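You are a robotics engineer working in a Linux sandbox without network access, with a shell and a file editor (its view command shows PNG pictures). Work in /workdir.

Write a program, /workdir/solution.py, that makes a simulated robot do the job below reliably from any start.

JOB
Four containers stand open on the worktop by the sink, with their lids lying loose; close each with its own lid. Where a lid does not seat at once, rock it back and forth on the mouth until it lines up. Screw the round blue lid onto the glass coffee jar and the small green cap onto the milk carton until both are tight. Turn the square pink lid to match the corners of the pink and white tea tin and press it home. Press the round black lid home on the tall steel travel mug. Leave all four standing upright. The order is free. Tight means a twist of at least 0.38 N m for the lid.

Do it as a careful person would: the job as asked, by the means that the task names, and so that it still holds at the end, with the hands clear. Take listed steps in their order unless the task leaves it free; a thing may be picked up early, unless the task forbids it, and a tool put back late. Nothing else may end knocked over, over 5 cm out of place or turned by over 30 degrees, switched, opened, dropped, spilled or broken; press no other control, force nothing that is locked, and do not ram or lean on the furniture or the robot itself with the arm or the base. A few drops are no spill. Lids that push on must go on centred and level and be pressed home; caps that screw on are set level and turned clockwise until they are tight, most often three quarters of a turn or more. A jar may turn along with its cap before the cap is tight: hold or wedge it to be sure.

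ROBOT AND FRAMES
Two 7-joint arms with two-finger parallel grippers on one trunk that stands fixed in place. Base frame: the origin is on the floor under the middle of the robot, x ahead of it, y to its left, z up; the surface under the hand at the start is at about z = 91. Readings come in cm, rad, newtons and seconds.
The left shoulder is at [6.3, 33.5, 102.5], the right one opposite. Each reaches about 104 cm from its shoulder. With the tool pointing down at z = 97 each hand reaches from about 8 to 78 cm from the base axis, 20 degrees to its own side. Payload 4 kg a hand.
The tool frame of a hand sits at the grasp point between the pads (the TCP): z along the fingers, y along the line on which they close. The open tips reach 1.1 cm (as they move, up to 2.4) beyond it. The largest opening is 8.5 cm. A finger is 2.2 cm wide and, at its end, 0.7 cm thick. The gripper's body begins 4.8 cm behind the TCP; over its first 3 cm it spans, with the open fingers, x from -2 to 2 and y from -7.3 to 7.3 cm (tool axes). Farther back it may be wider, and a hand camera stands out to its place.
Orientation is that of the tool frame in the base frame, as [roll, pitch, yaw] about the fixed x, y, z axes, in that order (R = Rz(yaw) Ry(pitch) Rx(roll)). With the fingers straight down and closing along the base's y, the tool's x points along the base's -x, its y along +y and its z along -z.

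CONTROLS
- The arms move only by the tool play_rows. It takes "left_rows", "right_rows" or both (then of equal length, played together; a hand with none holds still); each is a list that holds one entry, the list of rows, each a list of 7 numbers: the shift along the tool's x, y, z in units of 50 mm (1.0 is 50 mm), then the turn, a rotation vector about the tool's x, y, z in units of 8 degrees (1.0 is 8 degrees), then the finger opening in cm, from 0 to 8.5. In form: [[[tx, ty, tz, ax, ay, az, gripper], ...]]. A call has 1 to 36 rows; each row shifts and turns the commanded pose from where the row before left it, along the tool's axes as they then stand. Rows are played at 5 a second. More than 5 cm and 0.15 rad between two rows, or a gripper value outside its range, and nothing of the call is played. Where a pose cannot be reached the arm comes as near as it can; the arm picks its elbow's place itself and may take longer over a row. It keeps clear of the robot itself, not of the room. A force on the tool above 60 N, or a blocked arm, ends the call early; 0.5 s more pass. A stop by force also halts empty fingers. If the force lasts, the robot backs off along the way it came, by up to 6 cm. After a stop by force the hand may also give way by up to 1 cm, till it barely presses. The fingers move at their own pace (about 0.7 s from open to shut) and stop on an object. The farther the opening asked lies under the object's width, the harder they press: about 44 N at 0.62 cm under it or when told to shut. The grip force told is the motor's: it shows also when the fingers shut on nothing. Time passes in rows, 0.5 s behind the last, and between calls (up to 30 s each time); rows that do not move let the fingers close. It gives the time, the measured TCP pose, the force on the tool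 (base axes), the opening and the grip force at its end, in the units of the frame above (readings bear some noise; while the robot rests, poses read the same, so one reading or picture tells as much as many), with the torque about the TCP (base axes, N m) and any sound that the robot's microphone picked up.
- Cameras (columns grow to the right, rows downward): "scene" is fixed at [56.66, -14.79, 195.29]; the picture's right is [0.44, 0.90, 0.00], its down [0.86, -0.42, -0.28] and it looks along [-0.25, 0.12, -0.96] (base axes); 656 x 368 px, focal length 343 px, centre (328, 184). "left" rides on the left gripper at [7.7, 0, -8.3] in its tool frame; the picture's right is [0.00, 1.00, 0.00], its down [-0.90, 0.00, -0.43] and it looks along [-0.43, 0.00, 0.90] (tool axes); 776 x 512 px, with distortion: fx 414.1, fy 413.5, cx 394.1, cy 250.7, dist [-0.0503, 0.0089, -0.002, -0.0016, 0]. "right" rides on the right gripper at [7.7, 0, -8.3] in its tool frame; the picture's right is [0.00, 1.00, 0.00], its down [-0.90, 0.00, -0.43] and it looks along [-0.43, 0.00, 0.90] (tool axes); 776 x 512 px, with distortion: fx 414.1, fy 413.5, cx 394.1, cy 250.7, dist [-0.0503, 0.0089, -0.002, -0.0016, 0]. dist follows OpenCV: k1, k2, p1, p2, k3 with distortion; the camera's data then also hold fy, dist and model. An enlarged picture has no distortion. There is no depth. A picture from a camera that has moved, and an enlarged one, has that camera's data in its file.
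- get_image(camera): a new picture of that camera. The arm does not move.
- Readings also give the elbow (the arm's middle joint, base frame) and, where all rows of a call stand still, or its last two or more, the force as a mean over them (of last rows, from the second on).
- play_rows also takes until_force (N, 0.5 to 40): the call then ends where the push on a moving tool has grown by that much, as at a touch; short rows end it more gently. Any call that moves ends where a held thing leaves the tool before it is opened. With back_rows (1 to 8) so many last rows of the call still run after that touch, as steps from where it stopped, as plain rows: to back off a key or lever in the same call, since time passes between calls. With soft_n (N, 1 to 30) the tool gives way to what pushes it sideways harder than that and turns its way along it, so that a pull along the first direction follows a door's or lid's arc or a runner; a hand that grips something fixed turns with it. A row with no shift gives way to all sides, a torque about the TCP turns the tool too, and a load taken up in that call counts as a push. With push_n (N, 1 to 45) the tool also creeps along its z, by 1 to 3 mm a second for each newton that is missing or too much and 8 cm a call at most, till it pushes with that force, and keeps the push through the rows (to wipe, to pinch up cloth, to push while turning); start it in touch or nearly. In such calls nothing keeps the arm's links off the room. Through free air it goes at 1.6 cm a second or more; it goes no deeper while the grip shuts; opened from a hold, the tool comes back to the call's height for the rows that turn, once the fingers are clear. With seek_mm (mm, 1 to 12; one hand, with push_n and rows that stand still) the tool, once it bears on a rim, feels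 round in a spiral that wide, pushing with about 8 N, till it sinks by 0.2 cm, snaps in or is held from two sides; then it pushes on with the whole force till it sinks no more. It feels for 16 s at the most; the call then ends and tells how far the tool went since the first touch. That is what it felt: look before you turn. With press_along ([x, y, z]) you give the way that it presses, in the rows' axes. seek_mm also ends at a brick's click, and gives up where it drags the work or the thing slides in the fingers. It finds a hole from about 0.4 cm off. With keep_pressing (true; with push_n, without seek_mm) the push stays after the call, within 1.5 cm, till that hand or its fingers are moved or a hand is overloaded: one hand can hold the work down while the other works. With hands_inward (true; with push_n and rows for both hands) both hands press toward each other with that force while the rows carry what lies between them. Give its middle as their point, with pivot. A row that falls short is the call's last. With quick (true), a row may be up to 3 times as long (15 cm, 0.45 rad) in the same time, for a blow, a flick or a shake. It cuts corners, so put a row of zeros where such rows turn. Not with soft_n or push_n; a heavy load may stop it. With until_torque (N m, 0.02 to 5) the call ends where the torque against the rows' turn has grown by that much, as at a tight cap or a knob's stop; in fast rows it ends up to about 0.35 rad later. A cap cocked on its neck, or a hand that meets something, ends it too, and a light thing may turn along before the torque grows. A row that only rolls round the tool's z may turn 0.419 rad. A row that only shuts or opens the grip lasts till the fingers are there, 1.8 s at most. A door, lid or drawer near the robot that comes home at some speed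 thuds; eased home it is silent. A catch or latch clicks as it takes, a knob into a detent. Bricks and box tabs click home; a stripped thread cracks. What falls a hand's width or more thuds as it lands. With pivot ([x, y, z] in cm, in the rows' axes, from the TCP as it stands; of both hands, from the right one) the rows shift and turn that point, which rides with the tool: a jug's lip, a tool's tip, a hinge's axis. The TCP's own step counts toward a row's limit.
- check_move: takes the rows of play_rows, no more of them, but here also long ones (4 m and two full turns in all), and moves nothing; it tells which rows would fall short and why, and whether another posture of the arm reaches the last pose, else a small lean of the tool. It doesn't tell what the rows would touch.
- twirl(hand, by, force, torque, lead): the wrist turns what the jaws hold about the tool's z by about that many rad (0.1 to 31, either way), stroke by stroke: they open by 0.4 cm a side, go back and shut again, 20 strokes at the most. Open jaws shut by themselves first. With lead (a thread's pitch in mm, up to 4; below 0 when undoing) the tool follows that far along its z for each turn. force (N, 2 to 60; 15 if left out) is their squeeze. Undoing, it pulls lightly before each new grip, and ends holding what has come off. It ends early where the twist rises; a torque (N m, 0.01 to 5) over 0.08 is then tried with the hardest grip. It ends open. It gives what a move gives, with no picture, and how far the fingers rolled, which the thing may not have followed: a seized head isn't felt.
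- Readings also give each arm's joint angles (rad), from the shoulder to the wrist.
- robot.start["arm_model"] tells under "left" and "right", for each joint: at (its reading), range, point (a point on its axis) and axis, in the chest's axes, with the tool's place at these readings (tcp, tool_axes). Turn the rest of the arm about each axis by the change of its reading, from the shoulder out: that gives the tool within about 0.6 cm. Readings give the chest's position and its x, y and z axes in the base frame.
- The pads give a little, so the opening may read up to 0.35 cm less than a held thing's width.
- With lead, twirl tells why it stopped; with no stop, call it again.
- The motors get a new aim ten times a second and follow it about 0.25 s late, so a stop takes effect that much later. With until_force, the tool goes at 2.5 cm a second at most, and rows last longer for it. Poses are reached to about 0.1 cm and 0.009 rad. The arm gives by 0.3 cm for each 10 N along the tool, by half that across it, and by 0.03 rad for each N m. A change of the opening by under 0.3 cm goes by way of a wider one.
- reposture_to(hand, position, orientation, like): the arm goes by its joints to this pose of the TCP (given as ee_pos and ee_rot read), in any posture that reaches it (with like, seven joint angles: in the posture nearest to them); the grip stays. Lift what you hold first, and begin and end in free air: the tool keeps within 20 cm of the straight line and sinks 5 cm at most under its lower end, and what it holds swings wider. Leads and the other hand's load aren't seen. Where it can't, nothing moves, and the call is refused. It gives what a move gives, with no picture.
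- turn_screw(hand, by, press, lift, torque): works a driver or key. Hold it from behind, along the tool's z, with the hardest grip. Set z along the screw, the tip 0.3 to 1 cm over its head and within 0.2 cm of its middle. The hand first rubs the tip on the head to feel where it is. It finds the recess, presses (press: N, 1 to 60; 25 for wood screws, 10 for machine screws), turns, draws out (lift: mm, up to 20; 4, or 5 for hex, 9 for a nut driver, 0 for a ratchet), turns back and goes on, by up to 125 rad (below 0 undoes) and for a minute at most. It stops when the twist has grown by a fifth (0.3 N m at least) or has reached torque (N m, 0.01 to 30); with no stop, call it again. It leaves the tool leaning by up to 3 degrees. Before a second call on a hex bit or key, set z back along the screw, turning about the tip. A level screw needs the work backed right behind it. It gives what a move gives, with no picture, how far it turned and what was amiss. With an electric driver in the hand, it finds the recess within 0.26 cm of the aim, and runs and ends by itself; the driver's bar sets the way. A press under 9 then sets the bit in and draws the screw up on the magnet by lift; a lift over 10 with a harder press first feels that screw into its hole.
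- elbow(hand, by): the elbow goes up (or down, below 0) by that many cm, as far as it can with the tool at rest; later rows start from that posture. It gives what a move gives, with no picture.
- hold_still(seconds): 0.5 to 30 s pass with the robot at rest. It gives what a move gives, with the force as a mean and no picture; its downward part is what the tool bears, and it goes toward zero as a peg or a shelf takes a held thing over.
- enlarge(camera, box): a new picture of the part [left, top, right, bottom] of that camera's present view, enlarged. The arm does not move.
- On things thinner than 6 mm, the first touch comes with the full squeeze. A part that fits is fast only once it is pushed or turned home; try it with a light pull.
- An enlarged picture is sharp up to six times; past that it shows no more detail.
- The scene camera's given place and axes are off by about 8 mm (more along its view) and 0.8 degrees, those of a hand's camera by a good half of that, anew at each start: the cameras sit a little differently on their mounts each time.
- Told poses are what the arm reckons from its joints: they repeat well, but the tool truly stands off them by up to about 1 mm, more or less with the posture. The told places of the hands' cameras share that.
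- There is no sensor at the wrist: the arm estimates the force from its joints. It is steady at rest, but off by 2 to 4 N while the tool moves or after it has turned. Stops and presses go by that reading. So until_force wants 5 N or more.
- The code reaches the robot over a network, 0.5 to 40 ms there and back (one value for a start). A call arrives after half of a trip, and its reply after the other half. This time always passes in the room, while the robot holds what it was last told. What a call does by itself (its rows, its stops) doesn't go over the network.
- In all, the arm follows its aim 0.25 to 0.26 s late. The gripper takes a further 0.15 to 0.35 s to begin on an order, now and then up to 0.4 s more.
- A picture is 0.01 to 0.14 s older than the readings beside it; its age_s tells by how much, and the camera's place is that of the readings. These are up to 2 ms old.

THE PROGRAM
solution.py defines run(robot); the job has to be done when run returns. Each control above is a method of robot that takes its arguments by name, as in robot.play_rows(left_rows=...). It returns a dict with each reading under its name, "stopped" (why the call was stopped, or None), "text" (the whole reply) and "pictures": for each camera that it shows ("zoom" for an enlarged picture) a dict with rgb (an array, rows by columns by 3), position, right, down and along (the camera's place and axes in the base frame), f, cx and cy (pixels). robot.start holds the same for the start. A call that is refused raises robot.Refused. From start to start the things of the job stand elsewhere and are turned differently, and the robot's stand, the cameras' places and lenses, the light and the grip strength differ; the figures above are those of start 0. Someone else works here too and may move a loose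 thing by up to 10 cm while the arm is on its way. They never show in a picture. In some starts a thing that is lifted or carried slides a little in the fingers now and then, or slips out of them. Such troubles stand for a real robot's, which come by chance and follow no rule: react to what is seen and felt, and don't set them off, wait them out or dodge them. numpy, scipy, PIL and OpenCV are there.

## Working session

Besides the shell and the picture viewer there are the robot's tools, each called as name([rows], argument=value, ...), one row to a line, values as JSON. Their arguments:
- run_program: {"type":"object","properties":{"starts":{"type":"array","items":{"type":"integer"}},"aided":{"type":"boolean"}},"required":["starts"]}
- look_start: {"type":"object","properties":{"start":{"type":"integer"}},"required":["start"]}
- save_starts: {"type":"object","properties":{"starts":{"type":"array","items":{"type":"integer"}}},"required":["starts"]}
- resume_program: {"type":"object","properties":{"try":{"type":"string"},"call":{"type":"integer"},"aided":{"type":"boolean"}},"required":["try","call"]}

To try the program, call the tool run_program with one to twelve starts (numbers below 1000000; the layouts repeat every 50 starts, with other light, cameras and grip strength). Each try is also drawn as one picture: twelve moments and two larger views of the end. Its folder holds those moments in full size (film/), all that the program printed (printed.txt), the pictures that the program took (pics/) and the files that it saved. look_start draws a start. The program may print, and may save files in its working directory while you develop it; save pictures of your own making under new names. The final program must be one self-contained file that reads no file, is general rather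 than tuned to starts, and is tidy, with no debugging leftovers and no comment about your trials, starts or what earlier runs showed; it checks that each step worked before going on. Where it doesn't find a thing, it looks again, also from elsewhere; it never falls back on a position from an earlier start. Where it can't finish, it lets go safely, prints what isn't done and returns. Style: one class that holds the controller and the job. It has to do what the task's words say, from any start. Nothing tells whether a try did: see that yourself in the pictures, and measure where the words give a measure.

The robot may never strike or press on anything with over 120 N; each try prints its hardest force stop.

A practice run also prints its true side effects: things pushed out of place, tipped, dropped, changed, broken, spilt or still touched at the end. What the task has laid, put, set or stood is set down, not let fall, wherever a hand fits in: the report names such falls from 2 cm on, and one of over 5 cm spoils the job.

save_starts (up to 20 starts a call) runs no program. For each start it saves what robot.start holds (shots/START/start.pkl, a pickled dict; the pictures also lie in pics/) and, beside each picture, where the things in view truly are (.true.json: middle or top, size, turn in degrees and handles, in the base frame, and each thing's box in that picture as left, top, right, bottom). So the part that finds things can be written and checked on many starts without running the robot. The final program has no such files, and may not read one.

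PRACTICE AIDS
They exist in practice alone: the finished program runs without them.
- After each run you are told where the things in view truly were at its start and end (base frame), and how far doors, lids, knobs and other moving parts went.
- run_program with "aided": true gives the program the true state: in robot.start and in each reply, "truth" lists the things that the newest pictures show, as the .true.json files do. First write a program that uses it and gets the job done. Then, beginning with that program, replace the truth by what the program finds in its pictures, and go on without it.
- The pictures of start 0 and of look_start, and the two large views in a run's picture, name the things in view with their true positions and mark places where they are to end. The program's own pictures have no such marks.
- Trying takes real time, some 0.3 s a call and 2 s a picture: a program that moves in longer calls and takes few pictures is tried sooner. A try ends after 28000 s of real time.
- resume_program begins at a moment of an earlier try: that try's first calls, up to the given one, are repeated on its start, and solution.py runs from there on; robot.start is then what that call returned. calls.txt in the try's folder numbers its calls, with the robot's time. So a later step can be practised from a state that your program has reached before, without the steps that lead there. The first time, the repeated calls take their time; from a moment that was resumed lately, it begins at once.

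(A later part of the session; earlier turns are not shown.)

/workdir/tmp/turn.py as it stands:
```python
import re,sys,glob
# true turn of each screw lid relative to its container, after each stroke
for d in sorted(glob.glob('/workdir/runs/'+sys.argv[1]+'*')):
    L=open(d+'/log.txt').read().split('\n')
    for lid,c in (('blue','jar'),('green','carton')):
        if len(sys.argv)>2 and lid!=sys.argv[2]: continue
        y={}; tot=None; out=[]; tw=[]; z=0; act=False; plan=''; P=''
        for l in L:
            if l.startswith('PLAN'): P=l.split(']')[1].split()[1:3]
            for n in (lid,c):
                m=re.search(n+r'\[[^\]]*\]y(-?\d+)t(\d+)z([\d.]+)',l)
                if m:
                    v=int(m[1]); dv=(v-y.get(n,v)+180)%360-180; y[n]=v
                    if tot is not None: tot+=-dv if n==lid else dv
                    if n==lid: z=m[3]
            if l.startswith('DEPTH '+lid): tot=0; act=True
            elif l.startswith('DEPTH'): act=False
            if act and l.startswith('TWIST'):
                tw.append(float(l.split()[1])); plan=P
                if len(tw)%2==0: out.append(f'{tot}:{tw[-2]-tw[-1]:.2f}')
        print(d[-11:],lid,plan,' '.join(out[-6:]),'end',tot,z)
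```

run_program(starts=[106,63,153,58,62,115,101,117], aided=true)

```text
start 106: the program ran to its end; ended at 1393 s after 686 calls; force stops 0; side effects: none; picture: runs/028_start106/film.png
truly, at the start (base frame, cm): coffee jar middle [62.3, -22.3, 99.1], turned -135.0 degrees; tea tin middle [62.1, -34.3, 96.6], turned 112.0 degrees; long life milk carton middle [47.1, 1.3, 101.1], turned 150.0 degrees; travel mug middle [61.3, 8.6, 98.6], turned -151.0 degrees; lid middle [33.0, -14.0, 92.3], turned 90.0 degrees; lid middle [33.0, 16.0, 92.5], turned 90.0 degrees; lid middle [35.0, -28.0, 91.9], turned 90.0 degrees; lid middle [33.0, 0.0, 91.5], turned 90.0 degrees; washing-up liquid pump middle [71.7, -32.5, 109.4], slid to -0.0 (shut 0.0, open 1.3)
truly, at the end (base frame, cm): coffee jar middle [62.0, -22.4, 99.1], turned -139.0 degrees; tea tin middle [62.4, -34.3, 96.6], turned 112.0 degrees; long life milk carton middle [47.2, 1.2, 101.1], turned 150.0 degrees; travel mug middle [61.3, 8.6, 98.6], turned -151.0 degrees; lid middle [62.4, -34.3, 101.7], turned -158.0 degrees
truly, parts that move: washing-up liquid pump slides from 0 (shut) to 13 (open) mm: -0 at the start, -0 to -0 on the way, -0 at the end; tap spout turns from 0 (shut) to 60 (open) degrees: 0 at the start, 0 to 0 on the way, 0 at the end; top left service counter drawer slides from 0 (shut) to 475 (open) mm: 0 at the start, 0 to 0 on the way, 0 at the end; second left service counter drawer slides from 0 (shut) to 475 (open) mm: 0 at the start, 0 to 0 on the way, 0 at the end; tap lever turns from 0 (shut) to 40 (open) degrees: -0 at the start, -0 to -0 on the way, -0 at the end

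start 63: the program ran to its end; ended at 1429 s after 700 calls; force stops 0; side effects: none; picture: runs/028_start63/film.png
truly, at the start (base frame, cm): coffee jar middle [45.2, 0.9, 99.1], turned -95.0 degrees; tea tin middle [58.5, -26.4, 96.6], turned -19.0 degrees; long life milk carton middle [62.7, -1.8, 101.1], turned -72.0 degrees; travel mug middle [50.9, 26.5, 98.6], turned 119.0 degrees; lid middle [38.0, 21.0, 92.5], turned 90.0 degrees; lid middle [38.0, 5.0, 91.5], turned 90.0 degrees; lid middle [38.0, -9.0, 92.3], turned 90.0 degrees; lid middle [40.0, -23.0, 91.9], turned 90.0 degrees
truly, at the end (base frame, cm): coffee jar middle [45.2, 0.6, 99.1], turned -98.0 degrees; tea tin middle [58.9, -26.5, 96.6], turned -19.0 degrees; long life milk carton middle [62.5, -2.0, 101.1], turned -74.0 degrees; travel mug middle [50.9, 26.5, 98.6], turned 119.0 degrees; lid middle [50.9, 26.5, 107.0], turned -176.0 degrees; lid middle [58.9, -26.5, 101.7], turned 71.0 degrees
truly, parts that move: washing-up liquid pump slides from 0 (shut) to 13 (open) mm: -0 at the start, -0 to -0 on the way, -0 at the end; tap spout turns from 0 (shut) to 60 (open) degrees: 0 at the start, 0 to 0 on the way, 0 at the end; top left service counter drawer slides from 0 (shut) to 475 (open) mm: 0 at the start, 0 to 0 on the way, 0 at the end; second left service counter drawer slides from 0 (shut) to 475 (open) mm: 0 at the start, 0 to 0 on the way, 0 at the end; third left service counter drawer slides from 0 (shut) to 475 (open) mm: 0 at the start, 0 to 0 on the way, 0 at the end

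start 153: the program ran to its end; ended at 1143 s after 652 calls; force stops 0; side effects: none; picture: runs/028_start153/film.png
truly, at the start (base frame, cm): coffee jar middle [58.0, -12.5, 99.1], turned 43.0 degrees; tea tin middle [66.1, -24.7, 96.6], turned -25.0 degrees; long life milk carton middle [69.3, 8.8, 101.1], turned -120.0 degrees; travel mug middle [51.5, 23.3, 98.6], turned 39.0 degrees; lid middle [38.0, -9.0, 92.3], turned 90.0 degrees; lid middle [38.0, 21.0, 92.5], turned 90.0 degrees; lid middle [40.0, -23.0, 91.9], turned 90.0 degrees; lid middle [38.0, 5.0, 91.5], turned 90.0 degrees
truly, at the end (base frame, cm): coffee jar middle [58.0, -12.5, 99.1], turned 40.0 degrees; tea tin middle [66.3, -24.7, 96.6], turned -25.0 degrees; long life milk carton middle [69.1, 8.6, 101.1], turned -126.0 degrees; travel mug middle [51.5, 23.3, 98.6], turned 39.0 degrees; lid middle [51.5, 23.3, 107.0], turned 120.0 degrees
truly, parts that move: washing-up liquid pump slides from 0 (shut) to 13 (open) mm: -0 at the start, -0 to -0 on the way, -0 at the end; tap spout turns from 0 (shut) to 60 (open) degrees: 0 at the start, 0 to 0 on the way, 0 at the end; top left service counter drawer slides from 0 (shut) to 475 (open) mm: 0 at the start, 0 to 0 on the way, 0 at the end; second left service counter drawer slides from 0 (shut) to 475 (open) mm: 0 at the start, 0 to 0 on the way, 0 at the end

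start 58: the program ran to its end; ended at 1392 s after 816 calls; force stops 0; side effects: milk was pushed out of place; picture: runs/028_start58/film.png
truly, at the start (base frame, cm): coffee jar middle [50.4, -15.6, 99.1], turned -9.0 degrees; tea tin middle [66.4, -26.2, 96.6], turned -51.0 degrees; long life milk carton middle [77.3, 0.0, 101.1], turned -59.0 degrees; travel mug middle [59.8, 7.7, 98.6], turned -93.0 degrees; lid middle [38.0, 16.0, 92.5], turned 90.0 degrees; lid middle [38.0, -14.0, 92.3], turned 90.0 degrees; lid middle [38.0, 0.0, 91.5], turned 90.0 degrees; lid middle [40.0, -28.0, 91.9], turned 90.0 degrees
truly, at the end (base frame, cm): coffee jar middle [50.3, -15.7, 99.1], turned -20.0 degrees; tea tin middle [66.5, -26.2, 96.6], turned -51.0 degrees; long life milk carton middle [67.6, 0.6, 101.1], turned -60.0 degrees; travel mug middle [59.8, 7.7, 98.6], turned -93.0 degrees; lid middle [50.3, -15.7, 106.3], turned -176.0 degrees
truly, parts that move: washing-up liquid pump slides from 0 (shut) to 13 (open) mm: -0 at the start, -0 to -0 on the way, -0 at the end; tap spout turns from 0 (shut) to 60 (open) degrees: 0 at the start, 0 to 0 on the way, 0 at the end; top left service counter drawer slides from 0 (shut) to 475 (open) mm: 0 at the start, 0 to 0 on the way, 0 at the end; second left service counter drawer slides from 0 (shut) to 475 (open) mm: 0 at the start, 0 to 0 on the way, 0 at the end

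start 62: the program ran to its end; ended at 770 s after 439 calls; force stops 0; side effects: none; picture: runs/028_start62/film.png
truly, at the start (base frame, cm): coffee jar middle [41.4, -16.1, 99.1], turned 87.0 degrees; tea tin middle [55.0, -15.4, 96.6], turned -131.0 degrees; long life milk carton middle [42.5, 8.2, 101.1], turned 145.0 degrees; travel mug middle [60.7, 12.3, 98.6], turned -98.0 degrees; lid middle [28.0, -9.0, 92.3], turned 90.0 degrees; lid middle [30.0, -23.0, 91.9], turned 90.0 degrees; lid middle [28.0, 5.0, 91.5], turned 90.0 degrees; lid middle [28.0, 21.0, 92.5], turned 90.0 degrees; washing-up liquid pump middle [66.7, -25.7, 109.4], slid to -0.0 (shut 0.0, open 1.3); lid middle [72.0, -5.7, 112.0], turned 90.0 degrees; washing-up liquid middle [67.8, -25.7, 98.6], turned 90.0 degrees; water bottle middle [72.0, -5.7, 101.6], turned 90.0 degrees; top left service counter drawer middle [42.5, 3.4, 78.7], slid to 0.0 (shut 0.0, open 47.5)
truly, at the end (base frame, cm): coffee jar middle [41.5, -16.0, 99.1], turned 85.0 degrees; tea tin middle [55.0, -15.4, 96.6], turned -131.0 degrees; long life milk carton middle [42.3, 8.2, 101.1], turned 144.0 degrees; travel mug middle [60.7, 12.3, 98.6], turned -98.0 degrees; tap spout middle [65.0, -61.1, 118.2], turned to 0.0 degrees (shut 0.0, open 60.0); lid middle [41.5, -16.0, 106.3], turned -153.0 degrees
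truly, parts that move: washing-up liquid pump slides from 0 (shut) to 13 (open) mm: -0 at the start, -0 to -0 on the way, -0 at the end; top left service counter drawer slides from 0 (shut) to 475 (open) mm: 0 at the start, 0 to 0 on the way, 0 at the end; tap spout turns from 0 (shut) to 60 (open) degrees: 0 at the start, 0 to 0 on the way, 0 at the end; second left service counter drawer slides from 0 (shut) to 475 (open) mm: 0 at the start, 0 to 0 on the way, 0 at the end

start 115: the program ran to its end; ended at 680 s after 383 calls; force stops 0; side effects: none; picture: runs/028_start115/film.png
truly, at the start (base frame, cm): coffee jar middle [65.3, -1.2, 99.1], turned 67.0 degrees; tea tin middle [58.9, -24.4, 96.6], turned 85.0 degrees; long life milk carton middle [47.7, 1.1, 101.1], turned 23.0 degrees; travel mug middle [53.8, 12.8, 98.6], turned 84.0 degrees; lid middle [33.0, -9.0, 92.3], turned 90.0 degrees; lid middle [33.0, 21.0, 92.5], turned 90.0 degrees; lid middle [35.0, -23.0, 91.9], turned 90.0 degrees; lid middle [33.0, 5.0, 91.5], turned 90.0 degrees; washing-up liquid pump middle [71.7, -26.0, 109.4], slid to -0.0 (shut 0.0, open 1.3); lid middle [77.0, -6.0, 112.0], turned 90.0 degrees
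truly, at the end (base frame, cm): coffee jar middle [65.3, -1.1, 99.1], turned 63.0 degrees; tea tin middle [58.9, -24.4, 96.6], turned 85.0 degrees; long life milk carton middle [47.6, 1.2, 101.1], turned 21.0 degrees; travel mug middle [53.8, 12.8, 98.6], turned 84.0 degrees; tap spout middle [70.0, -61.1, 118.2], turned to 0.0 degrees (shut 0.0, open 60.0)
truly, parts that move: washing-up liquid pump slides from 0 (shut) to 13 (open) mm: -0 at the start, -0 to -0 on the way, -0 at the end; tap spout turns from 0 (shut) to 60 (open) degrees: 0 at the start, 0 to 0 on the way, 0 at the end

start 101: the program ran to its end; ended at 711 s after 389 calls; force stops 0; side effects: none; picture: runs/028_start101/film.png
truly, at the start (base frame, cm): coffee jar middle [58.2, -14.0, 99.1], turned -150.0 degrees; tea tin middle [66.6, -29.8, 96.6], turned -22.0 degrees; long life milk carton middle [55.0, -1.7, 101.1], turned -78.0 degrees; travel mug middle [75.1, 22.8, 98.6], turned -33.0 degrees; lid middle [38.0, 21.0, 92.5], turned 90.0 degrees; lid middle [38.0, -9.0, 92.3], turned 90.0 degrees; lid middle [40.0, -23.0, 91.9], turned 90.0 degrees; lid middle [38.0, 5.0, 91.5], turned 90.0 degrees
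truly, at the end (base frame, cm): coffee jar middle [58.2, -14.0, 99.1], turned -159.0 degrees; tea tin middle [66.6, -29.8, 96.6], turned -22.0 degrees; long life milk carton middle [55.1, -1.7, 101.1], turned -78.0 degrees; travel mug middle [75.1, 22.8, 98.6], turned -33.0 degrees
truly, parts that move: washing-up liquid pump slides from 0 (shut) to 13 (open) mm: -0 at the start, -0 to -0 on the way, -0 at the end; tap spout turns from 0 (shut) to 60 (open) degrees: 0 at the start, 0 to 0 on the way, 0 at the end; top left service counter drawer slides from 0 (shut) to 475 (open) mm: 0 at the start, 0 to 0 on the way, 0 at the end; second left service counter drawer slides from 0 (shut) to 475 (open) mm: 0 at the start, 0 to 0 on the way, 0 at the end

start 117: the program ran to its end; ended at 1362 s after 701 calls; force stops 0; side effects: travel mug/cap on the floor; picture: runs/028_start117/film.png
truly, at the start (base frame, cm): coffee jar middle [43.5, -10.2, 99.1], turned 115.0 degrees; tea tin middle [60.9, -21.1, 96.6], turned 135.0 degrees; long life milk carton middle [65.9, 2.6, 101.1], turned -151.0 degrees; travel mug middle [52.3, 7.4, 98.6], turned 56.0 degrees; lid middle [33.0, -9.0, 92.3], turned 90.0 degrees; lid middle [33.0, 21.0, 92.5], turned 90.0 degrees; lid middle [35.0, -23.0, 91.9], turned 90.0 degrees; lid middle [33.0, 5.0, 91.5], turned 90.0 degrees; lid middle [77.0, -6.7, 112.0], turned 90.0 degrees
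truly, at the end (base frame, cm): coffee jar middle [43.5, -10.0, 99.1], turned 102.0 degrees; tea tin middle [61.0, -21.1, 96.6], turned 135.0 degrees; long life milk carton middle [65.4, 2.8, 101.1], turned -152.0 degrees; travel mug middle [52.3, 7.4, 98.6], turned 56.0 degrees; tap spout middle [70.0, -61.0, 118.2], turned to 0.0 degrees (shut 0.0, open 60.0)
truly, parts that move: tap spout turns from 0 (shut) to 60 (open) degrees: 0 at the start, 0 to 0 on the way, 0 at the end; washing-up liquid pump slides from 0 (shut) to 13 (open) mm: -0 at the start, -0 to -0 on the way, -0 at the end; top left service counter drawer slides from 0 (shut) to 475 (open) mm: 0 at the start, 0 to 0 on the way, 0 at the end; second left service counter drawer slides from 0 (shut) to 475 (open) mm: 0 at the start, 0 to 0 on the way, -0 at the end
```

```bash
cd /workdir && cat sm.sh && ./sm.sh 028; python tmp/turn.py 028
```

```text
#!/bin/bash
# summary of runs
for d in /workdir/runs/$1*; do echo "== $(basename $d)"; grep -h "^Trouble\|^While\|^Not done\|^END\|Error" $d/log.txt | cut -c1-230 | uniq -c;  grep -h "heard\|leant\|out of reach" $d/log.txt | grep -v "heard: snap'" | sed 's/ [lr] \[.* w [0-9.]*//' | cut -c1-260 | head -${2:-6}; done
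== 028_start101
      1 END closed {'black', 'pink', 'green', 'blue'} real 1065 robot 710.7 {'pink': 100.8, 'black': 105.5, 'blue': 105.0, 'green': 110.5}
== 028_start106
      1 Trouble blue list index out of range
      1 END closed {'blue', 'green', 'black', 'pink'} real 1936 robot 1392.8 {'pink': 100.8, 'black': 105.5, 'blue': 105.0, 'green': 110.5}
70 152.0 withdraw/move  ['left hand out of reach, approached as far as the arm can: row 5 (row 5: joint 1, 6 at its end (1 is at the shoulder); short by 2.5 cm and 0.122 rad)']
== 028_start115
      1 END closed {'pink', 'black', 'blue', 'green'} real 1015 robot 680.5 {'pink': 100.8, 'black': 105.5, 'blue': 105.0, 'green': 110.5}
== 028_start117
      1 Trouble with the black lid: it slipped out of the fingers.
      7 Trouble with the black lid: there is no way to pick it up.
      1 Not done: the travel mug is not closed with the black lid.
      1 END closed {'green', 'blue', 'pink'} real 1926 robot 1362.4 {'pink': 100.8, 'black': 91.0, 'blue': 105.0, 'green': 110.5}
93 180.2 job/close/fetch/pick/move  ['heard: thud, thud, thud, thud', 'stopped in row 11 (left hand): the held thing left the tool; ']
== 028_start153
      1 Trouble with the pink lid: the pink lid has been moved.
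      1 Trouble with the black lid: the travel mug has been moved.
      1 Trouble with the blue lid: the blue lid has been moved.
      1 Trouble with the blue lid: the blue lid is not where it was.
      1 Trouble with the green cap: the milk carton is not where it was.
      1 Trouble with the green cap: the milk carton has been moved.
      1 END closed {'black', 'blue', 'green', 'pink'} real 1517 robot 1142.7 {'pink': 100.8, 'black': 105.5, 'blue': 105.0, 'green': 110.5}
== 028_start58
      1 Trouble with the pink lid: the tea tin is not where it was.
      1 Trouble with the black lid: the black lid has been moved.
      1 Trouble with the blue lid: the coffee jar has been moved.
      1 Trouble with the blue lid: the blue lid is not where it was.
      2 Trouble with the green cap: the milk carton has been moved.
      1 END closed {'blue', 'black', 'pink', 'green'} real 1900 robot 1392.0 {'pink': 100.8, 'black': 105.5, 'blue': 105.0, 'green': 110.5}
== 028_start62
      1 END closed {'green', 'pink', 'blue', 'black'} real 1128 robot 769.9 {'pink': 100.8, 'black': 105.5, 'blue': 105.0, 'green': 110.5}
== 028_start63
      1 Trouble blue list index out of range
      1 Trouble green list index out of range
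      1 END closed {'green', 'pink', 'blue', 'black'} real 2029 robot 1429.3 {'pink': 100.8, 'black': 105.5, 'blue': 105.1, 'green': 110.5}
28_start101 blue ['28.0', '40.0'] 160:0.01 199:-0.03 238:-0.02 263:0.61 266:0.94 270:0.81 end 270 105.0
28_start101 green ['28.0', '120.0'] 170:0.08 269:0.30 269:0.31 269:0.36 end 269 110.5
28_start106 blue ['15.0', '75.0'] 74:0.00 149:-0.18 224:0.23 270:0.80 270:0.98 end 270 105.0
28_start106 green ['15.0', '120.0'] 285:0.80 285:1.00 end 285 110.6
28_start115 blue ['28.0', '40.0'] 160:-0.06 200:-0.07 241:-0.01 263:0.63 270:1.12 270:0.84 end 270 105.0
28_start115 green ['28.0', '120.0'] 169:-0.02 270:0.78 270:0.90 end 270 110.6
28_start117 blue ['28.0', '75.0'] 74:-0.02 150:-0.16 225:0.04 269:0.93 269:0.57 269:0.92 end 269 105.0
28_start117 green ['40.0', '75.0'] 270:1.04 270:0.99 end 270 110.6
28_start153 blue ['15.0', '75.0'] 74:0.03 150:0.05 225:0.10 266:0.61 269:1.07 270:0.90 end 270 105.0
28_start153 green ['40.0', '75.0'] 271:1.15 270:0.81 end 270 110.5
028_start58 blue ['15.0', '40.0'] 159:0.07 199:0.08 239:0.08 269:0.53 270:0.74 270:0.74 end 270 105.0
028_start58 green ['40.0', '40.0'] 269:0.51 270:0.56 269:0.85 270:0.66 end 269 110.5
028_start62 blue ['28.0', '75.0'] 76:0.12 151:0.04 226:-0.06 270:0.66 271:0.71 end 271 105.0
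028_start62 green ['15.0', '120.0'] 270:0.79 270:0.59 270:0.76 270:0.15 270:0.71 270:0.66 end 270 110.5
028_start63 blue ['15.0', '40.0'] 119:0.09 159:0.23 199:0.12 239:0.22 263:0.69 267:0.78 end 267 105.1
028_start63 green ['40.0', '40.0'] 209:0.01 249:-0.09 284:0.30 284:0.51 284:0.50 284:0.43 end 284 110.5
```

```bash
cd /workdir && cat src/g_job.py
```

```text
    # ------------------------------------------------------------ carrying lids

    def reach_for(self, hand, lid, heading, lean):
        """Bring a hand to just short of a lid."""
        self.approach(hand, short_of(self.grip_pose(lid, heading, lean)))
        return self.look(hand)

    def take(self, hand, lid, heading, lean):
        """Grip a lid by its rim, from just short of it."""
        pose = self.grip_pose(lid, heading, lean)
        self.way_back[hand] = short_of(pose)
        self.fingers(hand, loose(lid))
        self.settle(hand, raised(pose, BULK[lid][3]))
        self.settle(hand, pose)
        self.grip(hand, lid, 2 * BULK[lid][0])

    def pick(self, lid, way):
        """Pick a lid up. Tells whether it is the right way up."""
        view = self.reach_for(way.hand, lid, way.heading, way.lean)
        self.locate(view, lid)
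        upright = not (lid in self.lifted and upside_down(view, lid, self.places[lid]))
        self.take(way.hand, lid, way.heading, way.lean)
        pose, place = self.pose(way.hand), self.places.pop(lid)
        axes = tool_axes(pose)
        self.load = SimpleNamespace(hand=way.hand, lid=lid, axes=axes.T @ level_axes(pose[3]),
                                    foot=(place[:3] - pose[:3]) @ axes * [1, 0, 1])
        self.lifted.add(lid)
        del self.way_back[way.hand]
        self.move(way.hand, aloft(pose), pace=0.6)
        return upright

    def fetch(self, lid):
        """Get a lid into a hand, level, the right way up and in a grip that suits its container."""
        for _ in range(3):
            way, flat = cheapest(self.plan_set(lid), 'pick it up'), self.places[lid][2] < TABLE_Z + 0.5
            upright = self.pick(lid, way)
            if flat and upright and way.direct:
                return
            if flat and not upright:
                self.turn_over()
            self.set_down()
        raise RuntimeError('no grip on it suits its container')

    def set_down(self):
        """Set the held lid down on the worktop."""
        hand, lid = self.load.hand, self.load.lid
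        self.withdraw(OTHER[hand])
        self.rise(hand)
        way = cheapest(self.plan_down(), 'set it down')
        self.move(hand, aloft(way.pose), pace=0.7)
        self.glance(hand)
        if not self.move(hand, raised(self.holding_at(way.place), 1), until_force=9):
            self.move(hand, raised(self.holding_at(way.place), -0.6), pace=0.04, until_force=6)
        self.load, self.places[lid] = None, way.place
        self.fingers(hand, loose(lid))
        self.withdraw(hand)

    def tip_over(self, lid):
        """Lay a lid that stands on its edge flat."""
        way = cheapest(self.plan_tip(lid), 'lay it flat')
        self.fingers(way.hand, 0.5)
        self.approach(way.hand, way.start)
        self.feel_to(way.hand, way.end)

    def turn_over(self):
        """Pass the held lid to the other hand, which takes it from the other side."""
        giver, lid = self.load.hand, self.load.lid
        taker = OTHER[giver]
        self.look(giver)
        way = cheapest(self.plan_handover(), 'turn it over')
        self.move(giver, way.give, pace=0.7)
        self.settle(giver, way.give)
        apart = self.way_back[taker] = shifted(way.take, [0, 0, -8])
        self.opening[taker] = loose(lid)
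        self.move(taker, apart)
        self.settle(taker, shifted(way.take, [0, 0, -BULK[lid][3] - 0.5]))
        self.move(taker, way.take, pace=0.05, until_force=15)
        self.grip(taker, lid, 2 * BULK[lid][0])
        self.load = SimpleNamespace(hand=taker, lid=lid, axes=np.diag([1.0, -1, -1]), foot=grip_point(lid, 0))
        del self.way_back[taker]
        self.fingers(giver, loose(lid))
        self.move(taker, apart, pace=0.3)

    # ------------------------------------------------------------ seating and pressing

    def depth(self):
        """How far the held lid's foot is under the rim of its container."""
        foot = shifted(self.pose(self.load.hand), self.load.foot)
        return self.mouth(CONTAINER_OF[self.load.lid])[2] - foot[2]

    def put(self):
        """Set the held lid on its container, centred and level, and let go of it."""
        hand, lid = self.load.hand, self.load.lid
        container, lean = CONTAINER_OF[lid], self.pose(hand)[4]
        way = cheapest(self.plan_put(hand, lid, self.load.foot[None], self.pose(hand)[None], self.joints(hand)[None]),
                       'bring it to its container')
        lookout = posed(self.mouth(container), way.heading, lean, sight_point(way.distance))
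        self.approach(hand, lookout)
        for side in (45, 225):
            self.locate(self.look(hand), container)
            mouth = self.mouth(container)
            mouth[3] = way.heading + (wrapped(mouth[3] - way.heading, PERIOD[lid]) if lid in PERIOD else 0)
            if self.seat(mouth, side):
                break
            self.move(hand, raised(self.pose(hand), SEATED[lid] + 1.5), pace=0.3)
            self.move(hand, lookout, pace=0.5)
        else:
            raise RuntimeError('it does not seat')
        self.places[lid], self.load = mouth - [0, 0, HOME[lid], 0], None
        self.seated.add(lid)
        self.turned[lid] = 0
        if lid == 'green':
            self.start_thread(hand, lid)
        self.fingers(hand, loose(lid))

    def seat(self, mouth, side):
        """Lower the held lid onto a mouth; if it catches, rock it to one side and back. Tells whether it seats."""
        hand = self.load.hand
        self.feel_to(hand, raised(self.holding_at(mouth), 1.5))
        self.settle(hand, raised(self.holding_at(mouth), 0.4))
        self.snapped = False
        if self.sink(mouth):
            return True
        self.move(hand, raised(self.pose(hand), 0.6), pace=0.1)
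        if self.now[hand + '_force'][2] < -5:
            # The container comes up with the lid, so the lid is on after all.
            self.sink(mouth)
            return True
        self.rock(mouth, side)
        return self.sink(mouth)

    def sink(self, mouth):
        """Lower the held lid as far as a light push takes it. Tells whether that is all the way in."""
        hand, lid = self.load.hand, self.load.lid
        self.move(hand, raised(self.holding_at(mouth), -SEATED[lid]), pace=0.04, until_force=6)
        self.stay(hand, 8, push_n=PUSH[lid])
        return self.snapped or 0.9 * SEATED[lid] - 0.12 < self.depth() < HOME[lid] + 0.6

    def rock(self, mouth, side):
        """Rock the held lid on a mouth until it lines up.

        Laid across the rim, it comes level in the fingers and shows how far it has slid in them. Then one side
        dips past the rim and is drawn up against the container, and the lid is rocked back to level.
        """
        load, across = self.load, mouth + np.r_[0.65 * level_axes(mouth[3])[:, 1], 0]
        self.move(load.hand, raised(self.pose(load.hand), SEATED[load.lid] + 0.8), pace=0.2)
        self.move(load.hand, raised(self.holding_at(across), -self.depth()), pace=0.2)
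        if self.sink(across):
            mouth[:2] = across[:2]
            return
        load.foot = load.foot + load.axes[:, 2] * min(self.depth(), 0.2)
        tilt = min(15, 37 / BULK[load.lid][0])
        dip, low = -tilt * level_axes(side)[:2, 0], 0.005 * tilt * BULK[load.lid][0]
        clear = level_axes(mouth[3] + side)[:2, 0] * {'black': -1, 'pink': 1.4}.get(load.lid, 1)
        self.move(load.hand, raised(self.pose(load.hand), 1), pace=0.2)
        for shift, rise, part in ((0.45, 1.2, 1), (0.45, low, 1), (-0.42, low, 1), (-0.36, -0.35, 0)):
            pose = shifted(self.holding_at(mouth), load.foot) + np.r_[shift * clear, rise, 0, part * dip]
            self.move(load.hand, shifted(pose, -load.foot), pace=0.2)

    def press(self, hand, lid):
        """Press a seated lid home with the shut fingertips: in its middle, and round that if need be."""
        pose, foot = self.pose(hand), self.mouth(CONTAINER_OF[lid]) - [0, 0, HOME[lid], 0]
        home = raised(posed(foot, pose[3], pose[4], point_under_tips(0.5, pose[4], 0)), BULK[lid][3])
        self.move(hand, np.r_[pose[:2], home[2] + 2, pose[3:]], pace=0.4)
        self.fingers(hand, 0.5)
        for x, y in ((0, 0), (1.5, 0), (-1.5, 0), (0, 1.5), (0, -1.5)):
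            spot = home + [x, y, 0, 0, 0, 0]
            self.move(hand, raised(spot, 2), pace=0.4)
            self.move(hand, raised(spot, 0.7), until_force=8)
            self.stay(hand, 10, push_n=35)
            proud = self.pose(hand)[2] - home[2]
            self.move(hand, raised(self.pose(hand), 5), pace=0.4)
            if self.snapped or proud < 0:
                self.places[lid] = foot
                self.closed.add(lid)
                print(f'The {TITLES[lid]} is pressed home' + (', with a snap.' if self.snapped else '.'))
                return
            if proud > 0.35:
                break
        self.seated.discard(lid)
        raise RuntimeError('it does not go home')

    # ------------------------------------------------------------ screwing

    def start_thread(self, hand, lid):
        heading = self.pose(hand)[3]
        self.swing(hand, self.places[lid], FIRST_TURN, pace=0.6, push_n=PUSH[lid], until_torque=FIRM)
        self.turned[lid] = heading - self.pose(hand)[3]

    def make_room(self, lid):
        """Move or turn a container, if need be, until there is a way to hold it and turn its lid. Gives that way."""
        container = CONTAINER_OF[lid]
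        for _ in range(4):
            ways = self.plan_tighten(lid)
            if ways and not ways[0].spin:
                return ways[0]
            self.origins.setdefault(container, self.places[container].copy())
            if ways:
                self.spin_carton(self.places[container][3] - ways[0].spin)
            else:
                self.carry(lid, cheapest(self.plan_room(lid), f'hold the {TITLES[container]}'))
        raise RuntimeError(f'the {TITLES[container]} does not come to stand where a hand can hold it')

    def put_back(self, lid):
        """Leave a container that had to be moved or turned as it stood before."""
        container = CONTAINER_OF[lid]
        origin = self.origins[container]
        off = self.places[container] - origin
        if container == 'carton' and abs(off[3]) > 10:
            self.spin_carton(origin[3])
        if np.linalg.norm(off[:2]) > 1.4:
            self.carry(lid, cheapest(self.plan_carry(lid, origin), f'put the {TITLES[container]} back'))
        else:
            del self.origins[container]

    def carry(self, lid, way):
        """Carry a container by its screw lid, just clear of the worktop."""
        hand = way.hand
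        self.locate(self.reach_for(hand, lid, way.heading, way.lean), self.showing(lid))
        self.take(hand, lid, way.heading, way.lean)
        del self.way_back[hand]
        if not self.turned[lid]:
            self.start_thread(hand, lid)
        start = self.pose(hand)
        end = start + np.r_[way.goal[:2] - self.places[lid][:2], 0, 0, 0, 0]
        self.move(hand, raised(start, 1), pace=0.05)
        self.feel_to(hand, raised(end, 0.6))
        self.move(hand, raised(end, -0.25), pace=0.05)
        self.places[lid][:2] = self.places[CONTAINER_OF[lid]][:2] = way.goal[:2]
        self.withdraw(hand)

    def tighten(self, lid):
        """Hold a container with one hand and screw its lid tight with the other."""
        container, way = CONTAINER_OF[lid], self.make_room(lid)
        holder, turn = way.hand, way.turn
        self.approach(holder, self.hold_poses(container, *way.hold)[0])
        self.locate(self.look(holder), self.showing(lid))
        _, before, hold = self.hold_poses(container, *way.hold)
        self.feel_to(holder, before)
        self.way_back[holder] = before
        self.settle(holder, hold)
        self.grip(holder, container, 7.7 if container == 'jar' else 6.0)
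        self.locate(self.reach_for(turn.hand, lid, turn.heading, turn.lean), self.showing(lid))
        self.take(turn.hand, lid, turn.heading, turn.lean)
        twist = self.screw(turn.hand, lid, turn.swing)
        if self.turned[lid] < 0.7 * SNUG_TURN:
            self.unscrew(turn.hand, lid, turn.swing)
            raise RuntimeError('it went on askew')
        self.closed.add(lid)
        print(f'The {TITLES[lid]} is tight: it bore {twist:.2f} N m after strokes of {self.turned[lid]:.0f} degrees.')

    def screw(self, hand, lid, swing):
        """Turn a lid stroke by stroke until it is tight. Gives the twist that it bore in the end."""
        start, borne = self.pose(hand), 0
        for _ in range(7 + int(FULL_TURN[lid] / swing)):
            by = np.clip(FULL_TURN[lid] - 5 - self.turned[lid], 15 if borne > TIGHT[lid] / 2 else 30, swing)
            before, borne = borne, self.stroke(hand, lid, start, by)
            if min(before, borne) > FIRM or (borne > TIGHT[lid] and self.turned[lid] > FULL_TURN[lid]):
                return max(before, borne)
        raise RuntimeError('it does not grow tight')

    def stroke(self, hand, lid, start, by):
        """Grip a lid, turn it, let go and turn back to the pose `start`. Gives the twist that it bore.

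        A stop by the twist takes the load off the arm, so that is built up again in small steps.
        """
        centre = self.places[lid]
        self.grip(hand, lid, 2 * BULK[lid][0])
        if self.swing(hand, centre, by, pace=0.5, push_n=PUSH[lid], until_torque=FIRM + 0.05):
            slack = self.now[hand + '_wrist_torque'][2]
            for step in (3.5, 2, 2):
                if self.now[hand + '_wrist_torque'][2] < slack + FIRM + 0.15:
                    self.swing(hand, centre, step, pace=0.3)
        by, twist = start[3] - self.pose(hand)[3], self.twist(hand, centre)
        self.turned[lid] += by
        self.fingers(hand, loose(lid))
        twist -= self.twist(hand, centre)
        parts = eased(abs(by) / 7.5)
        self.play(hand, swung(np.tile(start, (len(parts), 1)), centre, by * (1 - parts)))
        return twist

    def unscrew(self, hand, lid, swing):
        """Turn a lid back until it lies loose on its mouth."""
        for _ in range(2 + int(self.turned[lid] / swing)):
            self.swing(hand, self.places[lid], swing)
            self.grip(hand, lid, 2 * BULK[lid][0])
            self.swing(hand, self.places[lid], -swing, pace=0.5)
            self.fingers(hand, loose(lid))
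        self.turned[lid] = 0

    def spin_carton(self, yaw):
        """Turn the carton on the spot to this yaw, by its cap, which takes it along once it is snug."""
        way = cheapest(self.plan_turn('left', 'green') + self.plan_turn('right', 'green'), 'reach the green cap')
        hand, clockwise = way.hand, yaw < self.places['carton'][3]
        heading = way.heading if clockwise else way.heading - way.swing
        view = self.reach_for(hand, 'green', heading, way.lean)
        for _ in range(4 + int(450 / way.swing)):
            self.locate(view, 'carton')
            rest = (self.places['carton'][3] - yaw) * (1 if clockwise else -1)
            if rest < 6:
                self.withdraw(hand)
                return
            by = min(rest + max(SNUG_TURN - self.turned['green'], 0), way.swing) * (1 if clockwise else -1)
            self.take(hand, 'green', heading, way.lean)
            self.places['carton'][3] -= by / 2
            self.swing(hand, self.places['green'], by, pace=0.5, **({'push_n': PUSH['green']} if clockwise else {}))
            self.turned['green'] = min(self.turned['green'] + abs(by), SNUG_TURN)
            self.fingers(hand, loose('green'))
            self.swing(hand, self.places['green'], -by)
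            self.opening[hand] = WIDE
            self.move(hand, self.way_back.pop(hand), pace=0.4)
            view = self.look(hand)
        raise RuntimeError('the milk carton does not turn with its cap')

    # ------------------------------------------------------------ the job

    def done(self, lid):
        return lid in self.closed and CONTAINER_OF[lid] not in self.origins

    def close(self, lid):
        """Go on with one lid from how it was last seen."""
        for name in (lid, CONTAINER_OF[lid]):
            if name not in self.places:
                raise RuntimeError(f'the {TITLES[name]} is not to be found')
        if lid in self.standing:
            self.tip_over(lid)
            return
        if lid not in self.seated:
            self.fetch(lid)
            hand = self.load.hand
            self.put()
            if lid not in TIGHT:
                self.press(hand, lid)
            self.withdraw(hand)
        if lid in TIGHT and lid not in self.closed:
            self.tighten(lid)
            self.clear()
        if CONTAINER_OF[lid] in self.origins:
            self.put_back(lid)

    def clear(self):
        """Park both hands, first the one that came last."""
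        order = list(self.way_back)
        for hand in sorted(SIDES, key=lambda hand: order.index(hand) if hand in order else 2, reverse=True):
            self.withdraw(hand)

    def regroup(self, thorough=False):
        """Get both hands empty and clear, and see how things stand. Tells whether that worked."""
        for _ in range(4):
            try:
                if self.load:
                    self.set_down()
                self.clear()
                self.survey(thorough)
                return True
            except (RuntimeError, self.robot.Refused) as trouble:
                print(f'While clearing the hands: {trouble}.')
        return False

    def unfold(self):
        """Bring both hands out to the sides, with their cameras turned to the front."""
        for hand, side in SIDES.items():
            with contextlib.suppress(RuntimeError):
                self.move(hand, np.array([32, 36 * side, 122, 0.55 * self.heading[hand], 0, 0]))
                self.withdraw(hand)

    def job(self):
        ready = self.regroup()
        for _, lid, again in itertools.product(range(2), CONTAINER_OF, range(4)):
            if ready and not self.done(lid):
                self.variety = 0.7 * again
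                try:
                    self.close(lid)
                except (RuntimeError, self.robot.Refused) as trouble:
                    print(f'Trouble with the {TITLES[lid]}: {trouble}.')
                ready = self.regroup(thorough=again > 0 and not self.done(lid))
        for lid, container in CONTAINER_OF.items():
            if lid not in self.closed:
                print(f'Not done: the {TITLES[container]} is not closed with the {TITLES[lid]}.')
        for container in self.origins:
            print(f'Not done: the {TITLES[container]} is not back as it stood.')

    def run(self):
        self.unfold()
        self.job()


def run(robot):
    LidCloser(robot).run()
```

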